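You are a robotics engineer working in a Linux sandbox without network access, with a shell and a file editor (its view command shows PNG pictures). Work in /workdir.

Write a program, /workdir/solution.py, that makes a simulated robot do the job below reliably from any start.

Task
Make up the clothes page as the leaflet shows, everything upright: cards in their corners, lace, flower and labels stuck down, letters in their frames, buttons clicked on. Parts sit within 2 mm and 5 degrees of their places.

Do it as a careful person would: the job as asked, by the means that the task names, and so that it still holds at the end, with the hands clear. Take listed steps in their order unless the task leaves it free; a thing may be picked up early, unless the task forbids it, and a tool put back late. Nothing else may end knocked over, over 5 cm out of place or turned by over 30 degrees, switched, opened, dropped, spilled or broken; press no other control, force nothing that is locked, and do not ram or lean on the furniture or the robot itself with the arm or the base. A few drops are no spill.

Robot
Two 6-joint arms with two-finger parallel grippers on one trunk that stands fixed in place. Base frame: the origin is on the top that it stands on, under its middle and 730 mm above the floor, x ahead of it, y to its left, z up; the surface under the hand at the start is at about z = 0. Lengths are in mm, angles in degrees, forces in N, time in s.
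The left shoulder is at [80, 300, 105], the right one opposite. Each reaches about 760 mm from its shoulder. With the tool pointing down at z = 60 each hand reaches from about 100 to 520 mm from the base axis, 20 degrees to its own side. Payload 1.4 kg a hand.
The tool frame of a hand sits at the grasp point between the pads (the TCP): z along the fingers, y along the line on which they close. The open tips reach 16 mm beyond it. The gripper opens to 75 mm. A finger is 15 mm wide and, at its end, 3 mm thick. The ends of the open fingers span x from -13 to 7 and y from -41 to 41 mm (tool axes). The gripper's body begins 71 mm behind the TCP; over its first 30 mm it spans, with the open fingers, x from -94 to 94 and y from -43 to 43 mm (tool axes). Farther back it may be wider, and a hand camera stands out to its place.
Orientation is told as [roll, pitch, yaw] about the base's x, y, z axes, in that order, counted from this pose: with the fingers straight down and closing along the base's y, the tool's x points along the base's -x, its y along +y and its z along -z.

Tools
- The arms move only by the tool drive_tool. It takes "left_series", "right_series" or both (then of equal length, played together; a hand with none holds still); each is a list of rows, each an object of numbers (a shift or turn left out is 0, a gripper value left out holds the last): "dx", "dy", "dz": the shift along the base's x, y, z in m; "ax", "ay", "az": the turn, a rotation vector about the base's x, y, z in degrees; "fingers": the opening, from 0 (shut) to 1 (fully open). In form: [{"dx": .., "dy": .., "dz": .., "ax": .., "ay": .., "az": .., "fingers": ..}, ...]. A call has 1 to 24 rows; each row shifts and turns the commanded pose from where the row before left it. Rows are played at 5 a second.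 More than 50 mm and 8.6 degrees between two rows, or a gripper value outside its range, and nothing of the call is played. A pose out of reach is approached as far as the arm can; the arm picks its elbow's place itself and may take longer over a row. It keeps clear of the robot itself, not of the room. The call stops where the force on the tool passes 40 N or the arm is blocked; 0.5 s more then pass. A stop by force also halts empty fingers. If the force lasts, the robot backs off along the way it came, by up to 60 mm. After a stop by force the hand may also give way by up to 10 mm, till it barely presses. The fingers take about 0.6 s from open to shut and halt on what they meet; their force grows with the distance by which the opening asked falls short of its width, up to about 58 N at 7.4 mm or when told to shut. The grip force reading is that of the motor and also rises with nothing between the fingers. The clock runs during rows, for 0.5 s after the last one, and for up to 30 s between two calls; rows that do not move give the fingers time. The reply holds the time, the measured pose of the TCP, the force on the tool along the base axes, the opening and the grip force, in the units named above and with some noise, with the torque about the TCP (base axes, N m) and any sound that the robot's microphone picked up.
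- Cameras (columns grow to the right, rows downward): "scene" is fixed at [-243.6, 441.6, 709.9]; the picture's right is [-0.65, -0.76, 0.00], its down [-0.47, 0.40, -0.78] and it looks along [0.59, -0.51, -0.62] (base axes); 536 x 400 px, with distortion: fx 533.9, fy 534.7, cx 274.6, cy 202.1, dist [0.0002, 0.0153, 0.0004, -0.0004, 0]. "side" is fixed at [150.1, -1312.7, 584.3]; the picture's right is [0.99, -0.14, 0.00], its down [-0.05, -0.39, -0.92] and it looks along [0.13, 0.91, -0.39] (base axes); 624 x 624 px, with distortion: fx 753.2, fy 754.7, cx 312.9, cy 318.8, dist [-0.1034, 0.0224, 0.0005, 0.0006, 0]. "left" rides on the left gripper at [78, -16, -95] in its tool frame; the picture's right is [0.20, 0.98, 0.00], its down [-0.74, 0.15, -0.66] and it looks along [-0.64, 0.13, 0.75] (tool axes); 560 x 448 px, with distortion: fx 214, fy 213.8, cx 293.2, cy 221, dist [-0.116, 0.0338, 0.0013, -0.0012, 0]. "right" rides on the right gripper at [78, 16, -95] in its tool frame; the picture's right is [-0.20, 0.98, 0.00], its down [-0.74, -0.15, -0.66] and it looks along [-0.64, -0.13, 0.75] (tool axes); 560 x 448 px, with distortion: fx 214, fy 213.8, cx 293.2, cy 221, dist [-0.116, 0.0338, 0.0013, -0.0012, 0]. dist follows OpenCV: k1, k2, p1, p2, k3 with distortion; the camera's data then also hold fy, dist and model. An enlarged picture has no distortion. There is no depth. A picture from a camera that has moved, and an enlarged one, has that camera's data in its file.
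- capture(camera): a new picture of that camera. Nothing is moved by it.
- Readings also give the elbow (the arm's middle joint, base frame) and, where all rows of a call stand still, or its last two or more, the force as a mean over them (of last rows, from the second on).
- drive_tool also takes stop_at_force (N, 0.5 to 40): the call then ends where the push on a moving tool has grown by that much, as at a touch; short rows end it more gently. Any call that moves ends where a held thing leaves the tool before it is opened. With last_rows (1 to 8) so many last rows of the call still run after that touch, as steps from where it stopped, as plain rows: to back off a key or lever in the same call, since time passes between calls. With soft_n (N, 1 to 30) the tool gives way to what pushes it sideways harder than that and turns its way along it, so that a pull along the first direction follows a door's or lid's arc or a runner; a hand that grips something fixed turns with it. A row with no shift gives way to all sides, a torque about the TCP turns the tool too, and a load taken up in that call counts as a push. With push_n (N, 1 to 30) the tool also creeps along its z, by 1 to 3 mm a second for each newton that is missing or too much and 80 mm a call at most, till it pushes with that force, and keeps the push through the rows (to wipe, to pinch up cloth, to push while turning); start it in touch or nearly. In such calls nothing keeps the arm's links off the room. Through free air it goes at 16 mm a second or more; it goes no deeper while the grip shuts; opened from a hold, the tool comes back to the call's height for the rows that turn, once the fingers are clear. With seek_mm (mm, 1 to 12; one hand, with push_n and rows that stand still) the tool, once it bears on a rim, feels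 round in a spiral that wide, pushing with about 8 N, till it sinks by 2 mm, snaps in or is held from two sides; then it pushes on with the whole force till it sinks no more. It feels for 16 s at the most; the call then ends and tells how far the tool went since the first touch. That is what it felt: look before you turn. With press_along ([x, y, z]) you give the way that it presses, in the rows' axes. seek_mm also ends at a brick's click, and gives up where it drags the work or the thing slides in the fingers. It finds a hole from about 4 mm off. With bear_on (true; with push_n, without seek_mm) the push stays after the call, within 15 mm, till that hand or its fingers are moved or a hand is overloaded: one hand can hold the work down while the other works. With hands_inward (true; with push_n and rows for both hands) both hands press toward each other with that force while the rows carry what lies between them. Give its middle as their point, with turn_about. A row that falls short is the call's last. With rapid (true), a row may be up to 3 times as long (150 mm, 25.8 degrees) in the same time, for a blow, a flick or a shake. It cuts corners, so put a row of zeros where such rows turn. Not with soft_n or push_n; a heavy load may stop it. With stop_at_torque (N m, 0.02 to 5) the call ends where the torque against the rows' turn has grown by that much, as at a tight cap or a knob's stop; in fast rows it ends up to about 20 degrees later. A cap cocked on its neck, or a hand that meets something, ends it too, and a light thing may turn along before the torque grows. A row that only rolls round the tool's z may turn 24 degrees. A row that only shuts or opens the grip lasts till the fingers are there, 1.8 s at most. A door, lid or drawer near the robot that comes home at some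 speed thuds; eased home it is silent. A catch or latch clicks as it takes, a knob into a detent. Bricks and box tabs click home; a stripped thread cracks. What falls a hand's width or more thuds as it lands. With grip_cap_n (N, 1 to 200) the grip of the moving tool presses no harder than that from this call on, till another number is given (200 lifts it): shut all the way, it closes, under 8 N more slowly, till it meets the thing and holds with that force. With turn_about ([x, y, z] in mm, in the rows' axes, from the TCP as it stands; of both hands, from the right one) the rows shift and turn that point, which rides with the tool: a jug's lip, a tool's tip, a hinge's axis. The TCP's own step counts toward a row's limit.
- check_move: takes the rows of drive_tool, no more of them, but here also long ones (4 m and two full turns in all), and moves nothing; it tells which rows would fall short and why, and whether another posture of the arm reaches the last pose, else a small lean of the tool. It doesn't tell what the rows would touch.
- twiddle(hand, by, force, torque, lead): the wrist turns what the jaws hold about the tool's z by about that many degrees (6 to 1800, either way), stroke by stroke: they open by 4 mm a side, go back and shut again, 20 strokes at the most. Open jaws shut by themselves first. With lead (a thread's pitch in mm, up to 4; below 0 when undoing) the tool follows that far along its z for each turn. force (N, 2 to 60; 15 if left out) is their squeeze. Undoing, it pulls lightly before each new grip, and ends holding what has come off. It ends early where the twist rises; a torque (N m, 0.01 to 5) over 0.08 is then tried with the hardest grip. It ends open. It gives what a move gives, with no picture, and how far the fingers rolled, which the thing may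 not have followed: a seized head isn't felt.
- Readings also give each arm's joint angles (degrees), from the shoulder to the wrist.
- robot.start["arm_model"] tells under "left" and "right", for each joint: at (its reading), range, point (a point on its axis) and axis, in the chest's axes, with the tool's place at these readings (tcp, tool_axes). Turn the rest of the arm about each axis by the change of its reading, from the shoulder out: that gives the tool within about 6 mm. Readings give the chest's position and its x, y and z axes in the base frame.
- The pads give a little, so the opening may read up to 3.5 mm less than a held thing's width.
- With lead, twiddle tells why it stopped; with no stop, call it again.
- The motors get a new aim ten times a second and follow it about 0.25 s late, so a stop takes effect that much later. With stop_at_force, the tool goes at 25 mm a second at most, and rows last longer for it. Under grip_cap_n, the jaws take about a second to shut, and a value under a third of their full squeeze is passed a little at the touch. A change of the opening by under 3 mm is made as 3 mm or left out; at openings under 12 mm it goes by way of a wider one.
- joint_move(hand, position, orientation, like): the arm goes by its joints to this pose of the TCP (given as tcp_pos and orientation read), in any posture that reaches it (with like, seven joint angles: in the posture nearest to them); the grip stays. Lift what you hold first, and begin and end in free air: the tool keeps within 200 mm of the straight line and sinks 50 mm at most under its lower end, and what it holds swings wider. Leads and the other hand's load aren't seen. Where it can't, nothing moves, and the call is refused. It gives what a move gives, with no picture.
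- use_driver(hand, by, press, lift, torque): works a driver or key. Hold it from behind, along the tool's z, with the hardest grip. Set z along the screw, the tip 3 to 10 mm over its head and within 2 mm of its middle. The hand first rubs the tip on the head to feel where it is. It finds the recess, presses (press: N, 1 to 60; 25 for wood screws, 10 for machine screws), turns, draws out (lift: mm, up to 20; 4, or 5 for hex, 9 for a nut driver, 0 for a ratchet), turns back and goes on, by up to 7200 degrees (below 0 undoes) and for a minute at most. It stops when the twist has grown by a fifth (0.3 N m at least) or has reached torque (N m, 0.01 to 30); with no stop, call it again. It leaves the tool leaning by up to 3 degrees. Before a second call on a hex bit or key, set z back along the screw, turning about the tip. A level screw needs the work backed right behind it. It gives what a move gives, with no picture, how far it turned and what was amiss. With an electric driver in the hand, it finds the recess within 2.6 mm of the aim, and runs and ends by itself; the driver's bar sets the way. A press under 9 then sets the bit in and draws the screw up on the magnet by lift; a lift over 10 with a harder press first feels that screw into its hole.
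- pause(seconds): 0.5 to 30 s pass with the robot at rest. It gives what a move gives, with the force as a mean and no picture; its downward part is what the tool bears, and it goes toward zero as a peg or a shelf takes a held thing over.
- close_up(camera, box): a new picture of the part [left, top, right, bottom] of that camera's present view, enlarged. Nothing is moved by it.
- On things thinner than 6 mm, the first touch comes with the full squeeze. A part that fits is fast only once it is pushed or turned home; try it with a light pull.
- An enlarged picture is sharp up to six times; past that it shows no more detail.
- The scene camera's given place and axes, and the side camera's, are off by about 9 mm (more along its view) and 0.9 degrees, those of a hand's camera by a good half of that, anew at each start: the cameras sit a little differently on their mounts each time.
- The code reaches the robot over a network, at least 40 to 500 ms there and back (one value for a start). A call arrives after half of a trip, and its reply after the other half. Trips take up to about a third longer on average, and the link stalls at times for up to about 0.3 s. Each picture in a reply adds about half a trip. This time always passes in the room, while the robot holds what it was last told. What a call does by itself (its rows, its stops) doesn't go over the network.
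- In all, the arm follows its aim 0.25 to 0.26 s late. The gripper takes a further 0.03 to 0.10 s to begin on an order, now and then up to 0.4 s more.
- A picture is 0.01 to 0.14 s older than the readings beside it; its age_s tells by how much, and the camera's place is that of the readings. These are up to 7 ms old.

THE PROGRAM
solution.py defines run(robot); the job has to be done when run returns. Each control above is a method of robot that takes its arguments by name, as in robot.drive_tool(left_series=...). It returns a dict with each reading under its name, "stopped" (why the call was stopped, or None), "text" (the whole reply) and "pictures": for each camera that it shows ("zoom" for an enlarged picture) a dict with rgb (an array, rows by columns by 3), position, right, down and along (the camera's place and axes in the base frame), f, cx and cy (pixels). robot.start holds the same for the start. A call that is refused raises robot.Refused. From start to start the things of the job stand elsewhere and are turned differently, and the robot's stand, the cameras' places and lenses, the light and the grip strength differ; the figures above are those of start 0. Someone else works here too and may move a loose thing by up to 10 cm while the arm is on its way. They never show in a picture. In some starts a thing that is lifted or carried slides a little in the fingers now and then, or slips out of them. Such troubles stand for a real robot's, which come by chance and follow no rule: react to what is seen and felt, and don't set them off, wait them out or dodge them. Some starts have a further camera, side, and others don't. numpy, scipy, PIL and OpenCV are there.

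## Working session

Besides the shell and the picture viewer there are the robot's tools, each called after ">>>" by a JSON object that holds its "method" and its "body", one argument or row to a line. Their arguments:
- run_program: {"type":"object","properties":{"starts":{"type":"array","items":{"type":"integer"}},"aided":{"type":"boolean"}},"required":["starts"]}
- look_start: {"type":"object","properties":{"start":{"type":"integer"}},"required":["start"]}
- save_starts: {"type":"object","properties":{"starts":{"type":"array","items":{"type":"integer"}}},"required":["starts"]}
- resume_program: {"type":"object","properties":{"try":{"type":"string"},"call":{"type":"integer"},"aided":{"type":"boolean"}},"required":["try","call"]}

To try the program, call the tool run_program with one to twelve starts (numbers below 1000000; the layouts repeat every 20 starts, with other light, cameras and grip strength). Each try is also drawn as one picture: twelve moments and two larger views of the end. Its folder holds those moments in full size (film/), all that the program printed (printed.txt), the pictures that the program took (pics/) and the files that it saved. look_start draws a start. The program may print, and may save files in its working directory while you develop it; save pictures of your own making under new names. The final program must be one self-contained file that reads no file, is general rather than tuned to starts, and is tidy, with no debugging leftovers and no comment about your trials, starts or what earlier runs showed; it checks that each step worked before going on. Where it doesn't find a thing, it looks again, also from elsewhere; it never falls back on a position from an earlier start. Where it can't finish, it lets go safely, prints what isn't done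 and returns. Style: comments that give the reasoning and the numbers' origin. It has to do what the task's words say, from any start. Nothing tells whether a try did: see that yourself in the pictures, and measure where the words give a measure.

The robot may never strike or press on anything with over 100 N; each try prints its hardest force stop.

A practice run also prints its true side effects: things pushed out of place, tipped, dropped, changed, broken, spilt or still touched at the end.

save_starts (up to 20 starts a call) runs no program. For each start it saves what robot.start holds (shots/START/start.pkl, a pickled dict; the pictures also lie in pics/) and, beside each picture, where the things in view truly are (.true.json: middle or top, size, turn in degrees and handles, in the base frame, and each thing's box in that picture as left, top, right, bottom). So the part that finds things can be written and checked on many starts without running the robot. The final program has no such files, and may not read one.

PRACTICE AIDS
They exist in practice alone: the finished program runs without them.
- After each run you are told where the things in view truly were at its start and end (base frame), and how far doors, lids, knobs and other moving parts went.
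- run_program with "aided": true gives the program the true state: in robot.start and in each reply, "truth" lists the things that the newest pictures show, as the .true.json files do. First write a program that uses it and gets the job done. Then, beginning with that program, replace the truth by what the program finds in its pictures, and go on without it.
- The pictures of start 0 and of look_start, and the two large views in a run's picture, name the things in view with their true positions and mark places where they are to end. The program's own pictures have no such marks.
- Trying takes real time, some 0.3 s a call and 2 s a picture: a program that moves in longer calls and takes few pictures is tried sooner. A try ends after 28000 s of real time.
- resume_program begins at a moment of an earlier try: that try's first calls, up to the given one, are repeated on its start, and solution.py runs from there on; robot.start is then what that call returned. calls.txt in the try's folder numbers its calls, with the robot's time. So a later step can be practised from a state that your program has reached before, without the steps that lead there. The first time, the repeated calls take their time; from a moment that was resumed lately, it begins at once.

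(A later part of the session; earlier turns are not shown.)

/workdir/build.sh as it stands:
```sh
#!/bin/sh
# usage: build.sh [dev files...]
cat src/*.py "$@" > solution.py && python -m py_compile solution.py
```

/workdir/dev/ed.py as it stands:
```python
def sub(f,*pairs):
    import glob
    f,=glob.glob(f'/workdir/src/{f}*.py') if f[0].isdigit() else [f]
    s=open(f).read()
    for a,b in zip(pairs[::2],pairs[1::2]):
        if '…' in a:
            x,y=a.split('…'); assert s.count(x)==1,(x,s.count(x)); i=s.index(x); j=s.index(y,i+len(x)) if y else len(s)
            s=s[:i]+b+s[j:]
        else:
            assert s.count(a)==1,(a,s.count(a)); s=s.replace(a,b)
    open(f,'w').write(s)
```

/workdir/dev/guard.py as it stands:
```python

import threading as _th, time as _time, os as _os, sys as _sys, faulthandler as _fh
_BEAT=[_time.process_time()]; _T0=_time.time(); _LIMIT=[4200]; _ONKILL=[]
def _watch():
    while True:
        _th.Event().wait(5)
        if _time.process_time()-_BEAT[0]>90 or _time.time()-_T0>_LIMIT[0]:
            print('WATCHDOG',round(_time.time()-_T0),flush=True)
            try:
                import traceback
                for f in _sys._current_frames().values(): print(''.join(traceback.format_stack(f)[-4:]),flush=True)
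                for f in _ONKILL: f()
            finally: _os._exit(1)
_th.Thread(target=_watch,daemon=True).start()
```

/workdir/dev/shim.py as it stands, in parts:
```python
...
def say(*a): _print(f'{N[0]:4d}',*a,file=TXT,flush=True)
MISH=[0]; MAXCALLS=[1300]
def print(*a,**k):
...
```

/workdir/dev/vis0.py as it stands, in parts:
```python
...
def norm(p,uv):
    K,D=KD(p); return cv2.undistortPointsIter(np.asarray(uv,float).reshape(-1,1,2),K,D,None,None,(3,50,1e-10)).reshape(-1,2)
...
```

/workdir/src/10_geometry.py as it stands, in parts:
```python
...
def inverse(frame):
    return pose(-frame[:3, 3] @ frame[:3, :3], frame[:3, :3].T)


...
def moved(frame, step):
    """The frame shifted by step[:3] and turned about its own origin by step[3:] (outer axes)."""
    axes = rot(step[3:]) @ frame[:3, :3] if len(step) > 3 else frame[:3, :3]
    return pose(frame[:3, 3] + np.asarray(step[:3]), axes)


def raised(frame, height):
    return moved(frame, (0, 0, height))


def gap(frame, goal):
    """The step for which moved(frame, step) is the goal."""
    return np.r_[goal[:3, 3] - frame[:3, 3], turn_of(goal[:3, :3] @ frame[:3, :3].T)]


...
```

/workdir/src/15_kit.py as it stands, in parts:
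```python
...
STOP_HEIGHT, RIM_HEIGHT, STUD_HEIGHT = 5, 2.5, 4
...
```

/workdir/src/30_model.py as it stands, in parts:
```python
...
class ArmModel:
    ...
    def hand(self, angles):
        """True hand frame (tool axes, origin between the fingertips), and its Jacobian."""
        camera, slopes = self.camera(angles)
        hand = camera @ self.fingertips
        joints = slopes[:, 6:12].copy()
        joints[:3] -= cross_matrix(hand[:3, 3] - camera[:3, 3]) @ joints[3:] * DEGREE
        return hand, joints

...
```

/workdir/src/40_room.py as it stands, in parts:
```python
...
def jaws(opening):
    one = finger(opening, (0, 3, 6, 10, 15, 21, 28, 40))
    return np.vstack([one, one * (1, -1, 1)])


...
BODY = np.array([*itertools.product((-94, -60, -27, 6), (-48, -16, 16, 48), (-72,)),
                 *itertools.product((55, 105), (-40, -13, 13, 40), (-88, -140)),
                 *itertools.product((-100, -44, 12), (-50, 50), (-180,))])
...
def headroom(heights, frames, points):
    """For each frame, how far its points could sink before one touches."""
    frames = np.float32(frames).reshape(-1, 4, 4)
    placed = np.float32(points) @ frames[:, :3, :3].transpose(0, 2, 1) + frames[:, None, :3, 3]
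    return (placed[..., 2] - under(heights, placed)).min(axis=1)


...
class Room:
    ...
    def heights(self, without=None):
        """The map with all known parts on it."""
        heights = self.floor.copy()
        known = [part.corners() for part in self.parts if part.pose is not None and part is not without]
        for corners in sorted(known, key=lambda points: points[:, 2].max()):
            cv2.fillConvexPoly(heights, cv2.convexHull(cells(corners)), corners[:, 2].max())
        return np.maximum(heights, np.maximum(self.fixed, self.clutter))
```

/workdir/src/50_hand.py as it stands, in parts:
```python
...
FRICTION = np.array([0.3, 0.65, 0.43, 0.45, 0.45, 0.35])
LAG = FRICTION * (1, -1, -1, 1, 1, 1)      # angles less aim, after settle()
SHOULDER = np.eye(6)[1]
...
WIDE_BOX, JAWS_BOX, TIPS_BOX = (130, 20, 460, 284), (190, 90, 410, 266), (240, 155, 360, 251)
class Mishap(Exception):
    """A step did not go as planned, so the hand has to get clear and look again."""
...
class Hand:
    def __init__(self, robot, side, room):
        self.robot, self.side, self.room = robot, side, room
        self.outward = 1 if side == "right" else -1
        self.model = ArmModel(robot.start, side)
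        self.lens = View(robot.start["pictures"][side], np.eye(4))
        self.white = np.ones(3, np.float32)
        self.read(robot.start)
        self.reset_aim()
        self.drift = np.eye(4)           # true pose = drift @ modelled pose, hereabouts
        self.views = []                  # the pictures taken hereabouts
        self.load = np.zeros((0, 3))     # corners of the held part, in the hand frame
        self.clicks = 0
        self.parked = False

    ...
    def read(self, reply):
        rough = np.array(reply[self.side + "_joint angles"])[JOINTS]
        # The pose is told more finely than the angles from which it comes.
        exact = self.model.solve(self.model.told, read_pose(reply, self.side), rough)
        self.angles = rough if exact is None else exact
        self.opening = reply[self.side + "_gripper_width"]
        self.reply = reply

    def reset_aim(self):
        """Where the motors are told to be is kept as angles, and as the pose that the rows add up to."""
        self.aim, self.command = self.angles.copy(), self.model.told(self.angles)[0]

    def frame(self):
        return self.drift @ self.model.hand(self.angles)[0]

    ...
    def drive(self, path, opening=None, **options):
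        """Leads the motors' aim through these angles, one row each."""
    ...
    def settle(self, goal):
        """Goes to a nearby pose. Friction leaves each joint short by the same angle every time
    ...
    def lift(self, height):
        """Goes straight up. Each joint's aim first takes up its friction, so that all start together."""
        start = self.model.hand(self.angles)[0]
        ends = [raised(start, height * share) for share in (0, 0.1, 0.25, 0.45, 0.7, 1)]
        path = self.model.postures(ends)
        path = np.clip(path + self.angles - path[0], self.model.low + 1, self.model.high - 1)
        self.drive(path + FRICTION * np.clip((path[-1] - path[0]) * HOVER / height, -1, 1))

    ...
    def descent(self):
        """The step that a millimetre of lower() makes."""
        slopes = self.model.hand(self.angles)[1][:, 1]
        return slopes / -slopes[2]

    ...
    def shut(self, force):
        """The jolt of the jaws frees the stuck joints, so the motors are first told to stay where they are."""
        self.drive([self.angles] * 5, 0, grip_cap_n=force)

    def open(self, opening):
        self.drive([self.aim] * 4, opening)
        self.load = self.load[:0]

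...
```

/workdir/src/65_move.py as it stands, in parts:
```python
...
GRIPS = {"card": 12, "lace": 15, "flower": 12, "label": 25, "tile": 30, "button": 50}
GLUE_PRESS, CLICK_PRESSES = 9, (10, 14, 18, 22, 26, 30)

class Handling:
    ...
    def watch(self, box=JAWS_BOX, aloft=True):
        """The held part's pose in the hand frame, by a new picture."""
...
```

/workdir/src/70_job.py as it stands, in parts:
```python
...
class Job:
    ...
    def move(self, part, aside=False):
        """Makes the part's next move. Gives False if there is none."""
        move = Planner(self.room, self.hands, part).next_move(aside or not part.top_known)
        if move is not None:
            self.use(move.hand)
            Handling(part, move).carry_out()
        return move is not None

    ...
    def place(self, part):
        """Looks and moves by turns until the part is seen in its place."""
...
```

```bash
cd /workdir && python - <<'E'
exec(open('/workdir/dev/ed.py').read())
sub('50','''LAG = FRICTION * (1, -1…SHOULDER = ''','''LAG = np.array([0.25, -0.63, -0.14, 0.18, 0.44, 0.35])      # angles less aim after settle(), sag included
EASE = np.array([0.14, -0.63, -0.44, 0.32, 0.26, 0.23])     # this much back from there, no joint tends to slip
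''',
'''        self.reset_aim()
        self.drift =''','''        self.reset_aim()
        self.lag = LAG.copy()
        self.drift =''',
'''        self.drive([angles - LAG…    def lift(''','''        self.drive([angles - self.lag + back * share for share in (1, 1, 0.7, 0.45, 0.25, 0.1, 0, 0, 0)])
        self.lag += 0.2 * np.clip(self.angles - angles, -0.7, 0.7)

    def settle_within(self, goal, across, up):
        """The hand comes to rest about half a millimetre off, anew each time. So it settles again
        and again, asking a little less each time; gives whether it got near enough."""
        for leeway in np.linspace(1, 1.9, 10):
            self.settle(goal)
            miss = gap(self.frame(), goal)
            if norm(miss[:2]) < across * leeway and abs(miss[2]) < up * leeway:
                return True
            if miss[2] < -6:
                break      # it stands on something
        return False

''',
'''        goal = self.aim - depth…    def descent(''','''        start = self.angles - self.lag + EASE * (1 - SHOULDER)
        goal = start - depth * SHOULDER / self.model.hand(self.angles)[1][2, 1]
        self.drive([*np.linspace(start, goal, int(depth / 8) + 2)[1:], goal, goal])

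''',
'''self.drive([self.angles] * 5, 0''','''self.drive([self.angles - self.lag + EASE] * 5, 0''')
sub('65','''        # The height at which it first meets…        raise Mishap("it can't be lined up''','''        meets = 0 if part.base else STUD_HEIGHT if part.kind == "button" else RIM_HEIGHT
        hand.settle(raised(place, meets + 9) @ inverse(self.watch(WIDE_BOX)))
        held = self.watch()
        for allowed in np.linspace(0.6, 1.1, 7):
            if headroom(hand.room.heights(), place @ inverse(held), np.vstack([jaws(self.move.width), BODY])) < -0.7:
                raise Mishap("it sits so in the fingers that they would touch down first")
            hand.settle_within(moved(raised(place, meets), -LAST_DROP * hand.descent()) @ inverse(held),
                               0.45 if part.base else 0.55, 3)
            held = self.watch()
            now = hand.frame() @ held
            height = now[2, 3] - place[2, 3]
            miss = gap(moved(now, hand.descent() * (height - meets)), place)
            if norm(miss[:2]) < allowed and (part.tumbles or abs(miss[5]) < allowed):
                return height
''',
'''GLUE_PRESS, CLICK''','''LAST_DROP = 5.5      # mm; four times the hand's scatter in height, so that no glue touches too early
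GLUE_PRESS, CLICK''')
E
sed -i 's/MAXCALLS=\[1300\]/MAXCALLS=[1600]/' dev/shim.py; ./build.sh dev/guard.py dev/shim.py
```

```text
(no output)
```

>>> {"method": "run_program", "body": {
  "starts": [25,26,36,23,27,30,38,39],
  "aided": true
}}

```text
start 25: the program ran to its end; ended at 1364 s after 830 calls; force stops 0; side effects: none; picture: runs/020_start25/film.png
truly, at the start (base frame, mm): outfit card middle [453.0, 185.0, 28.0], turned -90.0 degrees; floral card middle [353.0, 310.0, 28.0], turned -90.0 degrees; style card middle [353.0, 185.0, 28.0], turned -90.0 degrees; brands card middle [453.0, 310.0, 28.0], turned -90.0 degrees; lace trim middle [258.0, 290.0, 27.0], turned -90.0 degrees; peach flower middle [258.0, 175.0, 33.0], turned -90.0 degrees; clothing label middle [338.0, -280.0, 28.0], turned -90.0 degrees; clothing label middle [338.0, -365.0, 28.0], turned -90.0 degrees; clothing label middle [338.0, -195.0, 28.0], turned -90.0 degrees; letter tile middle [505.0, -250.0, 24.0], turned 127.0 degrees; letter tile middle [488.0, -343.0, 24.0], turned -94.0 degrees; letter tile middle [411.0, -388.0, 24.0], turned 109.0 degrees; letter tile middle [369.0, -198.0, 24.0], turned -146.0 degrees; letter tile middle [437.0, -266.0, 24.0], turned -100.0 degrees; letter tile middle [408.0, -197.0, 24.0], turned -106.0 degrees; letter tile middle [451.0, -403.0, 24.0], turned -150.0 degrees
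truly, at the end (base frame, mm): outfit card middle [362.0, 36.0, 25.0], turned -90.0 degrees; floral card middle [362.0, -50.0, 25.0], turned -90.0 degrees; style card middle [283.0, 36.0, 25.0], turned -90.0 degrees; brands card middle [282.0, -49.0, 25.0], turned -90.0 degrees; lace trim middle [362.0, -50.0, 29.0], turned -90.0 degrees; peach flower middle [370.0, -31.0, 39.0], turned -91.0 degrees; clothing label middle [300.0, -41.0, 30.0], turned -90.0 degrees; clothing label middle [283.0, -41.0, 30.0], turned -90.0 degrees; clothing label middle [266.0, -41.0, 30.0], turned -90.0 degrees; letter tile middle [417.0, 54.0, 28.0], turned -90.0 degrees; letter tile middle [417.0, 29.0, 28.0], turned -89.0 degrees; letter tile middle [417.0, 4.0, 28.0], turned -90.0 degrees; letter tile middle [417.0, -20.0, 28.0], turned -90.0 degrees; letter tile middle [417.0, -46.0, 28.0], turned -90.0 degrees; letter tile middle [417.0, -70.0, 28.0], turned -90.0 degrees; letter tile middle [417.0, -96.0, 28.0], turned -90.0 degrees
Not done: flower
calls 830 cpu 60 wall 1488 MB 284

start 26: the program ran to its end; ended at 1547 s after 749 calls; force stops 0; side effects: none; picture: runs/020_start26/film.png
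truly, at the start (base frame, mm): outfit card middle [453.0, 135.0, 28.0], turned -90.0 degrees; floral card middle [353.0, 260.0, 28.0], turned -90.0 degrees; style card middle [353.0, 135.0, 28.0], turned -90.0 degrees; brands card middle [453.0, 260.0, 28.0], turned -90.0 degrees; lace trim middle [258.0, 240.0, 27.0], turned -90.0 degrees; peach flower middle [258.0, 125.0, 33.0], turned -90.0 degrees; clothing label middle [338.0, -330.0, 28.0], turned -90.0 degrees; clothing label middle [338.0, -415.0, 28.0], turned -90.0 degrees; clothing label middle [338.0, -245.0, 28.0], turned -90.0 degrees; letter tile middle [451.0, -526.0, 6.0], turned -159.0 degrees; letter tile middle [429.0, -396.0, 24.0], turned 146.0 degrees; letter tile middle [484.0, -473.0, 10.0], turned 119.0 degrees; letter tile middle [484.0, 48.0, 24.0], turned -136.0 degrees; letter tile middle [478.0, -381.0, 24.0], turned 32.0 degrees; letter tile middle [494.0, -189.0, 24.0], turned 109.0 degrees; letter tile middle [402.0, -350.0, 24.0], turned -18.0 degrees
truly, at the end (base frame, mm): outfit card middle [362.0, -14.0, 25.0], turned -90.0 degrees; floral card middle [362.0, -100.0, 25.0], turned -90.0 degrees; style card middle [282.0, -13.0, 25.0], turned -90.0 degrees; brands card middle [282.0, -99.0, 25.0], turned -90.0 degrees; lace trim middle [362.0, -100.0, 29.0], turned -90.0 degrees; peach flower middle [362.0, -83.0, 39.0], turned -90.0 degrees; clothing label middle [299.0, -92.0, 30.0], turned -90.0 degrees; clothing label middle [282.0, -92.0, 30.0], turned -90.0 degrees; clothing label middle [266.0, -92.0, 30.0], turned -90.0 degrees; letter tile middle [417.0, 5.0, 28.0], turned -90.0 degrees; letter tile middle [416.0, -21.0, 28.0], turned -90.0 degrees; letter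 tile middle [416.0, -46.0, 28.0], turned -90.0 degrees; letter tile middle [416.0, -71.0, 28.0], turned -90.0 degrees; letter tile middle [416.0, -96.0, 28.0], turned -90.0 degrees; letter tile middle [416.0, -121.0, 28.0], turned -90.0 degrees; letter tile middle [416.0, -146.0, 28.0], turned -90.0 degrees
The page is made up.
calls 749 cpu 50 wall 1654 MB 284

start 36: the program ran to its end; ended at 1489 s after 879 calls; force stops 0; side effects: none; picture: runs/020_start36/film.png
truly, at the start (base frame, mm): outfit card middle [453.0, 185.0, 28.0], turned -90.0 degrees; floral card middle [353.0, 310.0, 28.0], turned -90.0 degrees; style card middle [353.0, 185.0, 28.0], turned -90.0 degrees; brands card middle [453.0, 310.0, 28.0], turned -90.0 degrees; lace trim middle [258.0, 290.0, 27.0], turned -90.0 degrees; peach flower middle [258.0, 175.0, 33.0], turned -90.0 degrees; clothing label middle [338.0, -280.0, 28.0], turned -90.0 degrees; clothing label middle [338.0, -365.0, 28.0], turned -90.0 degrees; clothing label middle [338.0, -195.0, 28.0], turned -90.0 degrees; letter tile middle [447.0, -430.0, 9.0], turned 169.0 degrees; letter tile middle [520.0, -418.0, 6.0], turned -147.0 degrees; letter tile middle [450.0, -285.0, 24.0], turned 128.0 degrees; letter tile middle [467.0, -26.0, 24.0], turned 10.0 degrees; letter tile middle [394.0, -305.0, 24.0], turned -145.0 degrees; letter tile middle [373.0, -200.0, 24.0], turned -78.0 degrees; letter tile middle [429.0, -452.0, 6.0], turned 72.0 degrees
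truly, at the end (base frame, mm): outfit card middle [364.0, 37.0, 25.0], turned -90.0 degrees; floral card middle [363.0, -49.0, 25.0], turned -90.0 degrees; style card middle [283.0, 37.0, 25.0], turned -90.0 degrees; brands card middle [284.0, -50.0, 25.0], turned -90.0 degrees; lace trim middle [364.0, -49.0, 29.0], turned -90.0 degrees; peach flower middle [364.0, -31.0, 39.0], turned -90.0 degrees; clothing label middle [301.0, -42.0, 30.0], turned -90.0 degrees; clothing label middle [284.0, -42.0, 30.0], turned -90.0 degrees; clothing label middle [267.0, -42.0, 30.0], turned -90.0 degrees; letter tile middle [417.0, 55.0, 28.0], turned -90.0 degrees; letter tile middle [418.0, 30.0, 28.0], turned -90.0 degrees; letter tile middle [417.0, 5.0, 28.0], turned -90.0 degrees; letter tile middle [418.0, -20.0, 28.0], turned -90.0 degrees; letter tile middle [418.0, -45.0, 28.0], turned -90.0 degrees; letter tile middle [418.0, -70.0, 28.0], turned -90.0 degrees; letter tile middle [418.0, -95.0, 28.0], turned -90.0 degrees
The page is made up.
calls 879 cpu 71 wall 1587 MB 284

start 23: the program ran to its end; ended at 2481 s after 1173 calls; force stops 0; side effects: none; picture: runs/020_start23/film.png
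truly, at the start (base frame, mm): outfit card middle [453.0, 235.0, 28.0], turned -90.0 degrees; floral card middle [353.0, 360.0, 28.0], turned -90.0 degrees; style card middle [353.0, 235.0, 28.0], turned -90.0 degrees; brands card middle [453.0, 360.0, 28.0], turned -90.0 degrees; lace trim middle [258.0, 340.0, 27.0], turned -90.0 degrees; peach flower middle [258.0, 225.0, 33.0], turned -90.0 degrees; clothing label middle [338.0, -230.0, 28.0], turned -90.0 degrees; clothing label middle [338.0, -315.0, 28.0], turned -90.0 degrees; clothing label middle [338.0, -145.0, 28.0], turned -90.0 degrees; letter tile middle [522.0, -332.0, 9.0], turned -88.0 degrees; letter tile middle [506.0, -261.0, 24.0], turned 63.0 degrees; letter tile middle [328.0, -374.0, 9.0], turned -5.0 degrees; letter tile middle [392.0, -108.0, 24.0], turned -145.0 degrees; letter tile middle [396.0, -225.0, 24.0], turned -41.0 degrees; letter tile middle [465.0, -37.0, 24.0], turned 92.0 degrees; letter tile middle [436.0, -357.0, 24.0], turned 106.0 degrees
truly, at the end (base frame, mm): outfit card middle [363.0, 87.0, 25.0], turned -90.0 degrees; floral card middle [363.0, 0.0, 25.0], turned -90.0 degrees; style card middle [283.0, 87.0, 25.0], turned -90.0 degrees; brands card middle [284.0, 0.0, 25.0], turned -90.0 degrees; lace trim middle [364.0, 0.0, 29.0], turned -90.0 degrees; peach flower middle [366.0, 19.0, 39.0], turned -90.0 degrees; clothing label middle [300.0, 8.0, 30.0], turned -90.0 degrees; clothing label middle [284.0, 9.0, 30.0], turned -90.0 degrees; clothing label middle [266.0, 8.0, 30.0], turned -90.0 degrees; letter tile middle [417.0, 104.0, 28.0], turned -89.0 degrees; letter tile middle [417.0, 79.0, 28.0], turned -90.0 degrees; letter tile middle [417.0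, 54.0, 28.0], turned -90.0 degrees; letter tile middle [418.0, 30.0, 28.0], turned -90.0 degrees; letter tile middle [417.0, 4.0, 28.0], turned -90.0 degrees; letter tile middle [418.0, -21.0, 28.0], turned -90.0 degrees; letter tile middle [417.0, -46.0, 28.0], turned -90.0 degrees
Not done: flower, button 4
calls 1173 cpu 144 wall 2364 MB 337

start 27: the program ran to its end; ended at 1450 s after 851 calls; force stops 0; side effects: none; picture: runs/020_start27/film.png
truly, at the start (base frame, mm): outfit card middle [453.0, 135.0, 28.0], turned -90.0 degrees; floral card middle [353.0, 260.0, 28.0], turned -90.0 degrees; style card middle [353.0, 135.0, 28.0], turned -90.0 degrees; brands card middle [453.0, 260.0, 28.0], turned -90.0 degrees; lace trim middle [258.0, 240.0, 27.0], turned -90.0 degrees; peach flower middle [258.0, 125.0, 33.0], turned -90.0 degrees; clothing label middle [338.0, -330.0, 28.0], turned -90.0 degrees; clothing label middle [338.0, -415.0, 28.0], turned -90.0 degrees; clothing label middle [338.0, -245.0, 28.0], turned -90.0 degrees; letter tile middle [478.0, -438.0, 24.0], turned 111.0 degrees; letter tile middle [433.0, -477.0, 6.0], turned -65.0 degrees; letter tile middle [472.0, -360.0, 24.0], turned -33.0 degrees; letter tile middle [494.0, -124.0, 24.0], turned 22.0 degrees; letter tile middle [524.0, -394.0, 9.0], turned -47.0 degrees; letter tile middle [463.0, -50.0, 24.0], turned -77.0 degrees; letter tile middle [496.0, -313.0, 24.0], turned 76.0 degrees
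truly, at the end (base frame, mm): outfit card middle [363.0, -14.0, 25.0], turned -90.0 degrees; floral card middle [363.0, -99.0, 25.0], turned -90.0 degrees; style card middle [282.0, -13.0, 25.0], turned -90.0 degrees; brands card middle [283.0, -100.0, 25.0], turned -90.0 degrees; lace trim middle [363.0, -101.0, 29.0], turned -90.0 degrees; peach flower middle [366.0, -71.0, 39.0], turned -90.0 degrees; clothing label middle [300.0, -92.0, 30.0], turned -90.0 degrees; clothing label middle [283.0, -91.0, 30.0], turned -90.0 degrees; clothing label middle [266.0, -91.0, 30.0], turned -90.0 degrees; letter tile middle [417.0, 5.0, 28.0], turned -90.0 degrees; letter tile middle [417.0, -20.0, 28.0], turned -90.0 degrees; letter tile middle [416.0, -46.0, 28.0], turned -90.0 degrees; letter tile middle [417.0, -70.0, 28.0], turned -90.0 degrees; letter tile middle [416.0, -96.0, 28.0], turned -90.0 degrees; letter tile middle [417.0, -121.0, 28.0], turned -90.0 degrees; letter tile middle [416.0, -146.0, 28.0], turned -90.0 degrees
Not done: flower
calls 851 cpu 65 wall 1660 MB 283

start 30: the program ran to its end; ended at 1727 s after 979 calls; force stops 0; side effects: none; picture: runs/020_start30/film.png
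truly, at the start (base frame, mm): outfit card middle [453.0, 135.0, 28.0], turned -90.0 degrees; floral card middle [353.0, 260.0, 28.0], turned -90.0 degrees; style card middle [353.0, 135.0, 28.0], turned -90.0 degrees; brands card middle [453.0, 260.0, 28.0], turned -90.0 degrees; lace trim middle [258.0, 240.0, 27.0], turned -90.0 degrees; peach flower middle [258.0, 125.0, 33.0], turned -90.0 degrees; clothing label middle [338.0, -330.0, 28.0], turned -90.0 degrees; clothing label middle [338.0, -415.0, 28.0], turned -90.0 degrees; clothing label middle [338.0, -245.0, 28.0], turned -90.0 degrees; letter tile middle [375.0, -298.0, 24.0], turned 51.0 degrees; letter tile middle [525.0, -445.0, 9.0], turned 91.0 degrees; letter tile middle [540.0, -362.0, 6.0], turned -69.0 degrees; letter tile middle [493.0, -120.0, 24.0], turned -16.0 degrees; letter tile middle [458.0, -366.0, 24.0], turned -61.0 degrees; letter tile middle [481.0, -184.0, 24.0], turned 158.0 degrees; letter tile middle [494.0, -307.0, 24.0], turned 55.0 degrees
truly, at the end (base frame, mm): outfit card middle [363.0, -14.0, 25.0], turned -90.0 degrees; floral card middle [364.0, -99.0, 25.0], turned -90.0 degrees; style card middle [283.0, -12.0, 25.0], turned -90.0 degrees; brands card middle [283.0, -98.0, 25.0], turned -90.0 degrees; lace trim middle [362.0, -102.0, 29.0], turned -91.0 degrees; peach flower middle [366.0, -72.0, 40.0], turned -88.0 degrees; clothing label middle [301.0, -89.0, 30.0], turned -90.0 degrees; clothing label middle [284.0, -90.0, 30.0], turned -91.0 degrees; clothing label middle [265.0, -91.0, 30.0], turned -90.0 degrees; letter tile middle [417.0, 5.0, 28.0], turned -90.0 degrees; letter tile middle [418.0, -20.0, 28.0], turned -90.0 degrees; letter tile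 middle [417.0, -46.0, 28.0], turned -90.0 degrees; letter tile middle [418.0, -70.0, 28.0], turned -90.0 degrees; letter tile middle [417.0, -95.0, 28.0], turned -90.0 degrees; letter tile middle [417.0, -121.0, 28.0], turned -91.0 degrees; letter tile middle [417.0, -145.0, 28.0], turned -90.0 degrees
Not done: flower, button 4
calls 979 cpu 94 wall 1768 MB 284

start 38: the program ran to its end; ended at 1500 s after 834 calls; force stops 0; side effects: none; picture: runs/020_start38/film.png
truly, at the start (base frame, mm): outfit card middle [453.0, 135.0, 28.0], turned -90.0 degrees; floral card middle [353.0, 260.0, 28.0], turned -90.0 degrees; style card middle [353.0, 135.0, 28.0], turned -90.0 degrees; brands card middle [453.0, 260.0, 28.0], turned -90.0 degrees; lace trim middle [258.0, 240.0, 27.0], turned -90.0 degrees; peach flower middle [258.0, 125.0, 33.0], turned -90.0 degrees; clothing label middle [338.0, -330.0, 28.0], turned -90.0 degrees; clothing label middle [338.0, -415.0, 28.0], turned -90.0 degrees; clothing label middle [338.0, -245.0, 28.0], turned -90.0 degrees; letter tile middle [334.0, -497.0, 6.0], turned 144.0 degrees; letter tile middle [394.0, -406.0, 24.0], turned -78.0 degrees; letter tile middle [440.0, -456.0, 24.0], turned 159.0 degrees; letter tile middle [497.0, -100.0, 24.0], turned -137.0 degrees; letter tile middle [442.0, -395.0, 24.0], turned 40.0 degrees; letter tile middle [470.0, -46.0, 24.0], turned -113.0 degrees; letter tile middle [525.0, -347.0, 9.0], turned 40.0 degrees
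truly, at the end (base frame, mm): outfit card middle [364.0, -12.0, 25.0], turned -90.0 degrees; floral card middle [364.0, -99.0, 25.0], turned -90.0 degrees; style card middle [283.0, -12.0, 25.0], turned -90.0 degrees; brands card middle [283.0, -99.0, 25.0], turned -90.0 degrees; lace trim middle [363.0, -99.0, 29.0], turned -90.0 degrees; peach flower middle [363.0, -81.0, 39.0], turned -90.0 degrees; clothing label middle [301.0, -91.0, 30.0], turned -90.0 degrees; clothing label middle [282.0, -91.0, 30.0], turned -90.0 degrees; clothing label middle [266.0, -92.0, 30.0], turned -90.0 degrees; letter tile middle [417.0, 5.0, 28.0], turned -90.0 degrees; letter tile middle [417.0, -20.0, 28.0], turned -90.0 degrees; letter tile middle [417.0, -45.0, 28.0], turned -90.0 degrees; letter tile middle [417.0, -70.0, 28.0], turned -90.0 degrees; letter tile middle [418.0, -94.0, 28.0], turned -90.0 degrees; letter tile middle [417.0, -120.0, 28.0], turned -90.0 degrees; letter tile middle [417.0, -145.0, 28.0], turned -90.0 degrees
Not done: button 3
calls 834 cpu 73 wall 1636 MB 284

start 39: the program ran to its end; ended at 1479 s after 880 calls; force stops 0; side effects: none; picture: runs/020_start39/film.png
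truly, at the start (base frame, mm): outfit card middle [453.0, 135.0, 28.0], turned -90.0 degrees; floral card middle [353.0, 260.0, 28.0], turned -90.0 degrees; style card middle [353.0, 135.0, 28.0], turned -90.0 degrees; brands card middle [453.0, 260.0, 28.0], turned -90.0 degrees; lace trim middle [258.0, 240.0, 27.0], turned -90.0 degrees; peach flower middle [258.0, 125.0, 33.0], turned -90.0 degrees; clothing label middle [338.0, -330.0, 28.0], turned -90.0 degrees; clothing label middle [338.0, -415.0, 28.0], turned -90.0 degrees; clothing label middle [338.0, -245.0, 28.0], turned -90.0 degrees; letter tile middle [383.0, -364.0, 24.0], turned -157.0 degrees; letter tile middle [528.0, -387.0, 9.0], turned 141.0 degrees; letter tile middle [503.0, -347.0, 24.0], turned 8.0 degrees; letter tile middle [475.0, -129.0, 24.0], turned -52.0 degrees; letter tile middle [401.0, -457.0, 24.0], turned 38.0 degrees; letter tile middle [488.0, -210.0, 24.0], turned -149.0 degrees; letter tile middle [526.0, -441.0, 6.0], turned -171.0 degrees
truly, at the end (base frame, mm): outfit card middle [363.0, -12.0, 25.0], turned -90.0 degrees; floral card middle [364.0, -100.0, 25.0], turned -90.0 degrees; style card middle [283.0, -13.0, 25.0], turned -90.0 degrees; brands card middle [283.0, -98.0, 25.0], turned -90.0 degrees; lace trim middle [364.0, -100.0, 29.0], turned -90.0 degrees; peach flower middle [364.0, -82.0, 39.0], turned -90.0 degrees; clothing label middle [301.0, -90.0, 30.0], turned -90.0 degrees; clothing label middle [283.0, -90.0, 30.0], turned -90.0 degrees; clothing label middle [266.0, -91.0, 30.0], turned -90.0 degrees; letter tile middle [418.0, 5.0, 28.0], turned -90.0 degrees; letter tile middle [417.0, -20.0, 28.0], turned -90.0 degrees; letter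 tile middle [418.0, -45.0, 28.0], turned -90.0 degrees; letter tile middle [417.0, -70.0, 28.0], turned -90.0 degrees; letter tile middle [417.0, -95.0, 28.0], turned -90.0 degrees; letter tile middle [418.0, -121.0, 28.0], turned -90.0 degrees; letter tile middle [417.0, -145.0, 28.0], turned -90.0 degrees
The page is made up.
calls 880 cpu 73 wall 1602 MB 284
```

```bash
cd /workdir && ./sm 020 12
```

```text
== 020_start23 moves 40
162 floral card: (left hand): the held thing left the tool
279 FAILED flower [ 0. 2.6 0. -0. -0. -0.1]
282 FAILED flower [-0. 2.6 0. -0. -0. -0.1]
380 x2 FAILED red label None
489 letter C: the fingers closed to 0.0 mm on its 18.0 mm
497 letter C: it is not where it was seen
500 FAILED letter C [428.3 -79.6 1.8 -9.3 91.6 150.7]
508 letter L: it is not where it was seen
533 letter L: it sits so in the fingers that they would touch down first
785 letter C: the fingers closed to 0.5 mm on its 18.0 mm
793 letter C: it is not where it was seen
804 letter C: the fingers closed to 0.0 mm on its 18.0 mm
== 020_start25 moves 24
253 lace: (left hand): the held thing left the tool
311 flower: it can't be made out between the fingers
338 FAILED flower [-0.6 7.3 0. -0. -0. 0. ]
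341 FAILED flower [-0.7 7.3 0. -0. -0. 0. ]
770 button 4: (right hand): the held thing left the tool
813 OVER ['flower', 'letter L', 'letter O']
816 FAILED flower [-0. 6.4 0. -0. 0. -0. ]
819 FAILED flower [-0. 6.4 0. -0. -0. -0. ]
827 Not done: flower
== 020_start26 moves 21
738 OVER ['letter L', 'letter T']
746 The page is made up.
== 020_start27 moves 26
299 FAILED flower [ -4.3 2.5 7.3 52.1 -36.5 -63.2]
302 FAILED flower [-17.3 -0.4 -9. -0. 0. 0. ]
838 OVER ['flower', 'letter T']
841 FAILED flower [-9.8 2.2 0. -0. -0. -0. ]
844 FAILED flower [-9.8 2.3 0. -0. -0. -0. ]
848 Not done: flower
== 020_start30 moves 32
135 outfit card: (left hand): the held thing left the tool
185 floral card: (left hand): the held thing left the tool
265 lace: it sits so in the fingers that they would touch down first
331 FAILED flower [-8.6 2.1 0. -0. 0. -0. ]
334 FAILED flower [-8.7 2. 0. -0. -0. -0. ]
474 letter C: (right hand): the held thing left the tool
935 x2 button 4: the fingers closed to 0.0 mm on its 16.0 mm
949 FAILED button 4 [165.2 -76.3 -22. 0. -0. -4.5]
952 FAILED button 4 [165.2 -76.3 -22. 0. -0. -6.3]
960 OVER ['flower', 'letter C', 'button 4']
963 x2 FAILED flower [-8.7 2. 0. -0. 0. -0. ]
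972 FAILED button 4 [165.2 -76.3 -22. 0. -0. -5.8]
== 020_start36 moves 29
720 x2 button 1: it is not where it was seen
876 The page is made up.
== 020_start38 moves 25
254 lace: (left hand): the held thing left the tool
506 letter L: the fingers closed to 0.0 mm on its 18.0 mm
779 FAILED button 3 [ 101.3 -140. -22. 0. 0. 3.4]
816 FAILED button 3 [ 101.5 -139.9 -22. 0. -0. -0.3]
824 OVER ['button 3']
827 FAILED button 3 [ 101.5 -139.9 -22. 0. 0. -4. ]
830 FAILED button 3 [ 101.4 -139.9 -22. 0. 0. -8.7]
831 Not done: button 3
== 020_start39 moves 24
298 flower: it can't be made out between the fingers
877 The page is made up.
```

```bash
cd /workdir; for a in "23 255 279" "25 292 338" "27 275 299" "30 305 331"; do set -- $a; echo == $1; ./lg 020_start$1 $2 $3 'press|lower' | sed -n '/MOVE flower/,$p'; done
```

```text
== 23
== 25
== 27
== 30
```

```bash
cd /workdir && cat src/25_fit.py
```

```text
# ---------------------------------------------------------------------------------------------
# Fitting a part's shape to a picture
# ---------------------------------------------------------------------------------------------

def tint_of(colours):
    """Red and blue against green: the part of a colour that shade leaves alone."""
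    return colours[..., [0, 2]] - colours[..., 1:2]


def tint_gap(colours, tint):
    """Distance from a tint, which gloss and deep shade may thin down to two thirds."""
    tints = tint_of(colours)
    strength = np.clip(tints @ tint / max(tint @ tint, 1e-6), 0.65, 1.25)
    return norm(tints - strength[..., None] * tint, axis=-1)


def likeness(colours, tint):
    return np.exp(-0.5 * (tint_gap(colours, tint) / (0.025 + 0.08 * norm(tint))) ** 2)


def contrasts(colours):
    """Channels in which to look for edges; tint counts double, since shadows have none."""
    return np.concatenate([colours.mean(axis=-1, keepdims=True), 2 * tint_of(colours)], axis=-1)


def search_shape(view, part, frames, reach):
    """Slides each of these poses, which share a line of sight, up to `reach` across that line.
    Gives (score, slid pose) for all, best first: edges must meet edges that run the same way."""
    eye = view.camera[:3, 3]
    sight = frames[0][:3, 3] - eye
    across = unit(np.cross(view.camera[:3, 1], sight))
    screen = pose(eye, np.c_[across, np.cross(unit(sight), across), unit(sight)])
    distance, pitch = norm(sight), min(1.0, part.size.max() / 30)
    slide = int(reach / pitch)
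    half = slide + int(0.7 * norm(part.size) / pitch) + 4
    colours, seen = view.sample(apply(screen, sheet([-half * pitch] * 2, [half * pitch] * 2, pitch, distance)))
    seen = cv2.erode(np.uint8(seen), disc(1)) > 0
    down, right = np.gradient(blur(contrasts(colours), 1.0), axis=(0, 1))
    ways = np.arange(12) * np.pi / 12
    steep = np.array([norm(right * np.cos(way) + down * np.sin(way), axis=2) for way in ways], np.float32)
    steep = np.maximum(steep - 1.5 * np.roll(steep, 6, axis=0), 0)
    window = (2 * slide + 1,) * 2
    edginess = sliding_window_view(np.where(seen, steep / (steep + 0.04), 0.2), window, axis=(1, 2))
    smooth = blur(colours, 1.0)
    own = 1 - likeness(smooth, MAT_TINT) if part.is_flat else likeness(smooth, part.tint)
    own = sliding_window_view(np.float32(np.where(seen, own, 0.3)), window)

    results = []
    for frame in frames:
        # A flat part's print is too fine for this search.
        edges, roles = (part.shape if part.is_flat else part).edges(apply(inverse(frame), eye))
        points, along, out = edges.transpose(1, 0, 2)
        local = apply(inverse(screen) @ frame, [points, points + along, points - 1.3 * out, points + 1.3 * out])
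        on, ahead, inside, outside = local[..., :2] / local[..., 2:] * distance / pitch + half - slide + 0.5
        way = np.int32(np.round(np.arctan2(*(ahead - on).T[::-1]) * 12 / np.pi) + 6) % 12
        on, inside, outside = np.int32(np.clip([on, inside, outside], 0, 2 * (half - slide)))[..., ::-1]
        evidence = edginess[way, *on.T]
        if not (part.is_flat and len(part.marks)):
            rim = roles == OUTLINE
            evidence[rim] = (evidence[rim] + own[*inside[rim].T] - own[*outside[rim].T]) / 2
        x, y = cv2.minMaxLoc(evidence.mean(axis=0))[3]
        scale = pitch * norm(frame[:3, 3] - eye) / distance
        frame = moved(frame, screen[:3, :2] @ (x - slide, y - slide) * scale)
        shown = view.reaches(apply(frame, points))
        results.append((evidence[shown, y, x].sum() / max(shown.sum(), 0.65 * len(shown)), frame))
    return sorted(results, key=lambda result: -result[0])


def measure_edges(view, frame, edges, signed, reach):
    """How far across each of these edges the picture has one, how clear that is (0 for none),
    and whether the place can be seen at all. Signed edges must go from dark to light."""
    points, along, out = edges.transpose(1, 0, 2)
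    offsets = np.arange(-reach - 0.6, reach + 0.61, 0.1)
    lines = points[:, None] + offsets[:, None] * out[:, None]
    colours, seen = view.sample(apply(frame, [lines + shift * along[:, None] for shift in (-0.3, 0, 0.3)]))
    slopes = gaussian_filter1d(contrasts(colours.mean(axis=0)), 1.8, axis=1, order=1)
    # A blurred edge lies where the brightness itself is steepest, not its logarithm.
    light = gaussian_filter1d(np.exp(colours.mean(axis=(0, 3))), 1.8, axis=1)
    steep = norm(slopes, axis=2) * light / light.mean(axis=1, keepdims=True)
    steep *= (slopes[..., 0] > 0) | ~np.reshape(signed, (-1, 1))
    index = 6 + (steep * np.exp(-0.5 * (offsets / reach) ** 2))[:, 6:-6].argmax(axis=1)
    rows = np.arange(len(points))
    for _ in range(2):
        index += steep[rows[:, None], index[:, None] + (-1, 0, 1)].argmax(axis=1) - 1
    before, peak, after = (steep[rows, index + k] for k in (-1, 0, 1))
    found = offsets[index] + 0.05 * (before - after) / np.minimum(before - 2 * peak + after, -1e-9)
    shown = seen[1, rows, index] & view.reaches(apply(frame, points))
    good = shown & (peak >= np.maximum(before, after)) & (peak > 0.008)
    return np.where(good, found, 0), good * peak / (peak + 0.01), shown


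def fit_shape(view, part, frame, stiffness, anchor=None):
    """Draws a pose that is within a millimetre or so onto the picture's edges. Gives it with
    the share of its edges that the picture has. `stiffness` ties it to `anchor`."""
    anchor = frame if anchor is None else anchor
    for reach in (1.5, 0.9, 0.6):
        edges, roles = part.edges(apply(inverse(frame), view.camera[:3, 3]))
        # A rounded ridge has no sharp place, and neither has the outline of petals.
        used = roles == PRINT if part.kind == "flower" else (roles != RIDGE) | (part.shape.rounding == 0)
        if not used.any():
            return frame, 0.0
        found, clarity, shown = measure_edges(view, frame, edges[used], roles[used] == PRINT, reach)
        good = clarity > 0
        if good.sum() < 8:
            return frame, 0.0
        points, along, out = edges[used][good].transpose(1, 0, 2)
        targets = apply(frame, points + found[good, None] * out)
        normals = unit(np.cross(targets - view.camera[:3, 3], along @ frame[:3, :3].T))

        def residuals(trial):
            return ((apply(trial, points) - targets) * normals).sum(axis=1) * clarity[good]
        # Neighbouring points err alike: together they are worth about a dozen.
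        frame = robust_fit(residuals, anchor, stiffness * good.sum() / 12, reach / 4, rounds=8, first=frame)
    return frame, (np.abs(residuals(frame)) < 0.3 * clarity[good]).sum() / max(shown.sum(), 0.4 * len(shown))


def learn_print(view, part):
    """Notes the clearest edges of a flat part's print; they tell it from whatever lies behind."""
    pitch, inside = 0.15, part.size[:2] / 2 - 1.2
    grid = sheet(-inside, inside, pitch, part.size[2] / 2)
    outline = fit_shape(view, part.unlettered(), part.pose, firmness([5, 5, 2, 0.5, 0.5, 8]))[0]
    colours, seen = view.sample(apply(outline, grid))
    light = blur(np.exp(colours.mean(axis=2)), 0.25 / pitch)
    slopes = np.dstack([*np.gradient(light, pitch)[::-1], np.zeros_like(light)])
    steep = norm(slopes, axis=2) * cv2.erode(np.uint8(seen), disc(0.5 / pitch), borderValue=0)
    peaks = (steep == cv2.dilate(steep, disc(np.sqrt(inside.prod()) / 20 / pitch))) & (steep > 0.15 * light)
    across = unit(slopes[peaks])
    marks = np.stack([grid[peaks], np.cross(across, UP), across], axis=1)
    part.marks = marks[np.argsort(-steep[peaks])[:200]]


def read_letter(view, part, frame):
    """Of the eight ways in which a tile fills this outline, the one whose letter the picture
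    shows; None if it shows none."""
    points, _, across = part.marks[..., :2].transpose(1, 0, 2)
    # What a slightly wrong pose or a blurred, fatter stroke would do to the edges.
    allowed = np.c_[across, across * points[:, :1], across * points[:, 1:], np.ones(len(points))]
    best, least = None, 0.2
    for flip, turn in itertools.product((0, 180), (0, 90, 180, 270)):
        trial = frame @ pose(axes=rot(flip, 0, 0) @ rot(0, 0, turn))
        if view.facing(trial) > 0.2:
            found, clarity, shown = measure_edges(view, trial, part.marks, True, 1.2)
            good = clarity > 0.6
            if good.mean() > 0.6:
                found -= allowed @ np.linalg.lstsq(np.vstack([allowed[good], np.diag([0, 0, 20, 20, 20, 20, 1])]),
                                                   np.r_[found[good], np.zeros(7)], rcond=None)[0]
                misfit = np.sqrt(np.mean(np.where(good, np.minimum(abs(found), 0.4), 0.4)[shown] ** 2))
                if misfit < least:
                    best, least = trial, misfit
    return best
```

```bash
cd /workdir && for a in "23 255 279" "25 292 338" "27 275 299" "30 305 331"; do set -- $a; echo == $1; ./lg 020_start$1 $2 $3 ' press ' | sed -n '/MOVE flower/,$p'; done
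```

```text
== 23
 256 MOVE flower left tilt 0 0 idx 1 0 7 0 slack 6.0 6.0 final
 261 shut 25.9 9.7
 262 track flower [0.1 0.2 0 0 0 0] 0.69 d0 b0
 265 watch [-0.3 0.3 38 0.5 -0.3 -0.2] dots 95
 267 track flower [0 -0.1 0 0 0 0] 0.73 d57 b0
 267 track flower [0.4 -2.5 3 0 0 0] 0.88 d57 b0
 267 watch [0.8 -3.4 13.4 0.1 0 -0.2] dots 57
 271 watch [0.4 0.3 4.2 0.6 -0.4 -0.1] dots 46
 272 lower 8.2 F [-1.55, 0.97, 1.9] at [10.9 25.3 13.5]
 279 track flower [-0.8 2.6 0 0 0 0] 0.87 d8 b0
 279 id flower [11.8 25.9 19] 8 -> [11 28.6 17 0 0 -0.1] True d8 b0
 279 FAILED flower [0 2.6 0 0 0 -0.1] t 173.6
== 25
 314 MOVE flower left tilt 10 10 idx 1 0 9 0 slack 6.0 6.0 final
 319 shut 25.8 11.0
 320 track flower [0 0.1 0 0 0 0] 0.50 d0 b34
 323 track flower [0 -0.2 0 0 0 0] 0.73 d84 b45
 323 track flower [0.4 -3.5 3.2 0 0 0] 0.89 d84 b45
 323 watch [-2.9 -3.9 40.8 -0.1 -0.5 0.3] dots 84
 325 watch [1.4 -2 9.8 0 0.1 -0.1] dots 43
 328 track flower [0.1 0.1 0 0 0 0] 0.71 d40 b0
 328 track flower [0.5 -3.2 3.1 0 0 0] 1.00 d40 b0
 328 watch [0.8 -2.8 7.3 0.2 -0.8 0.3] dots 40
 330 watch [0.2 0.2 6.1 0.5 -0.4 0] dots 38
 331 lower 10.1 F [-0.69, 0.32, 3.01] at [10.4 31.9 15.1]
 338 track flower [0.6 0.3 0 0 0 0] 0.48 d8 b0
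 338 id flower [11.5 26.4 19] 8 -> [10.4 33.3 17 0 0 0] True d8 b0
 338 FAILED flower [-0.6 7.3 0 0 0 0] t 135.4
== 27
== 30
```

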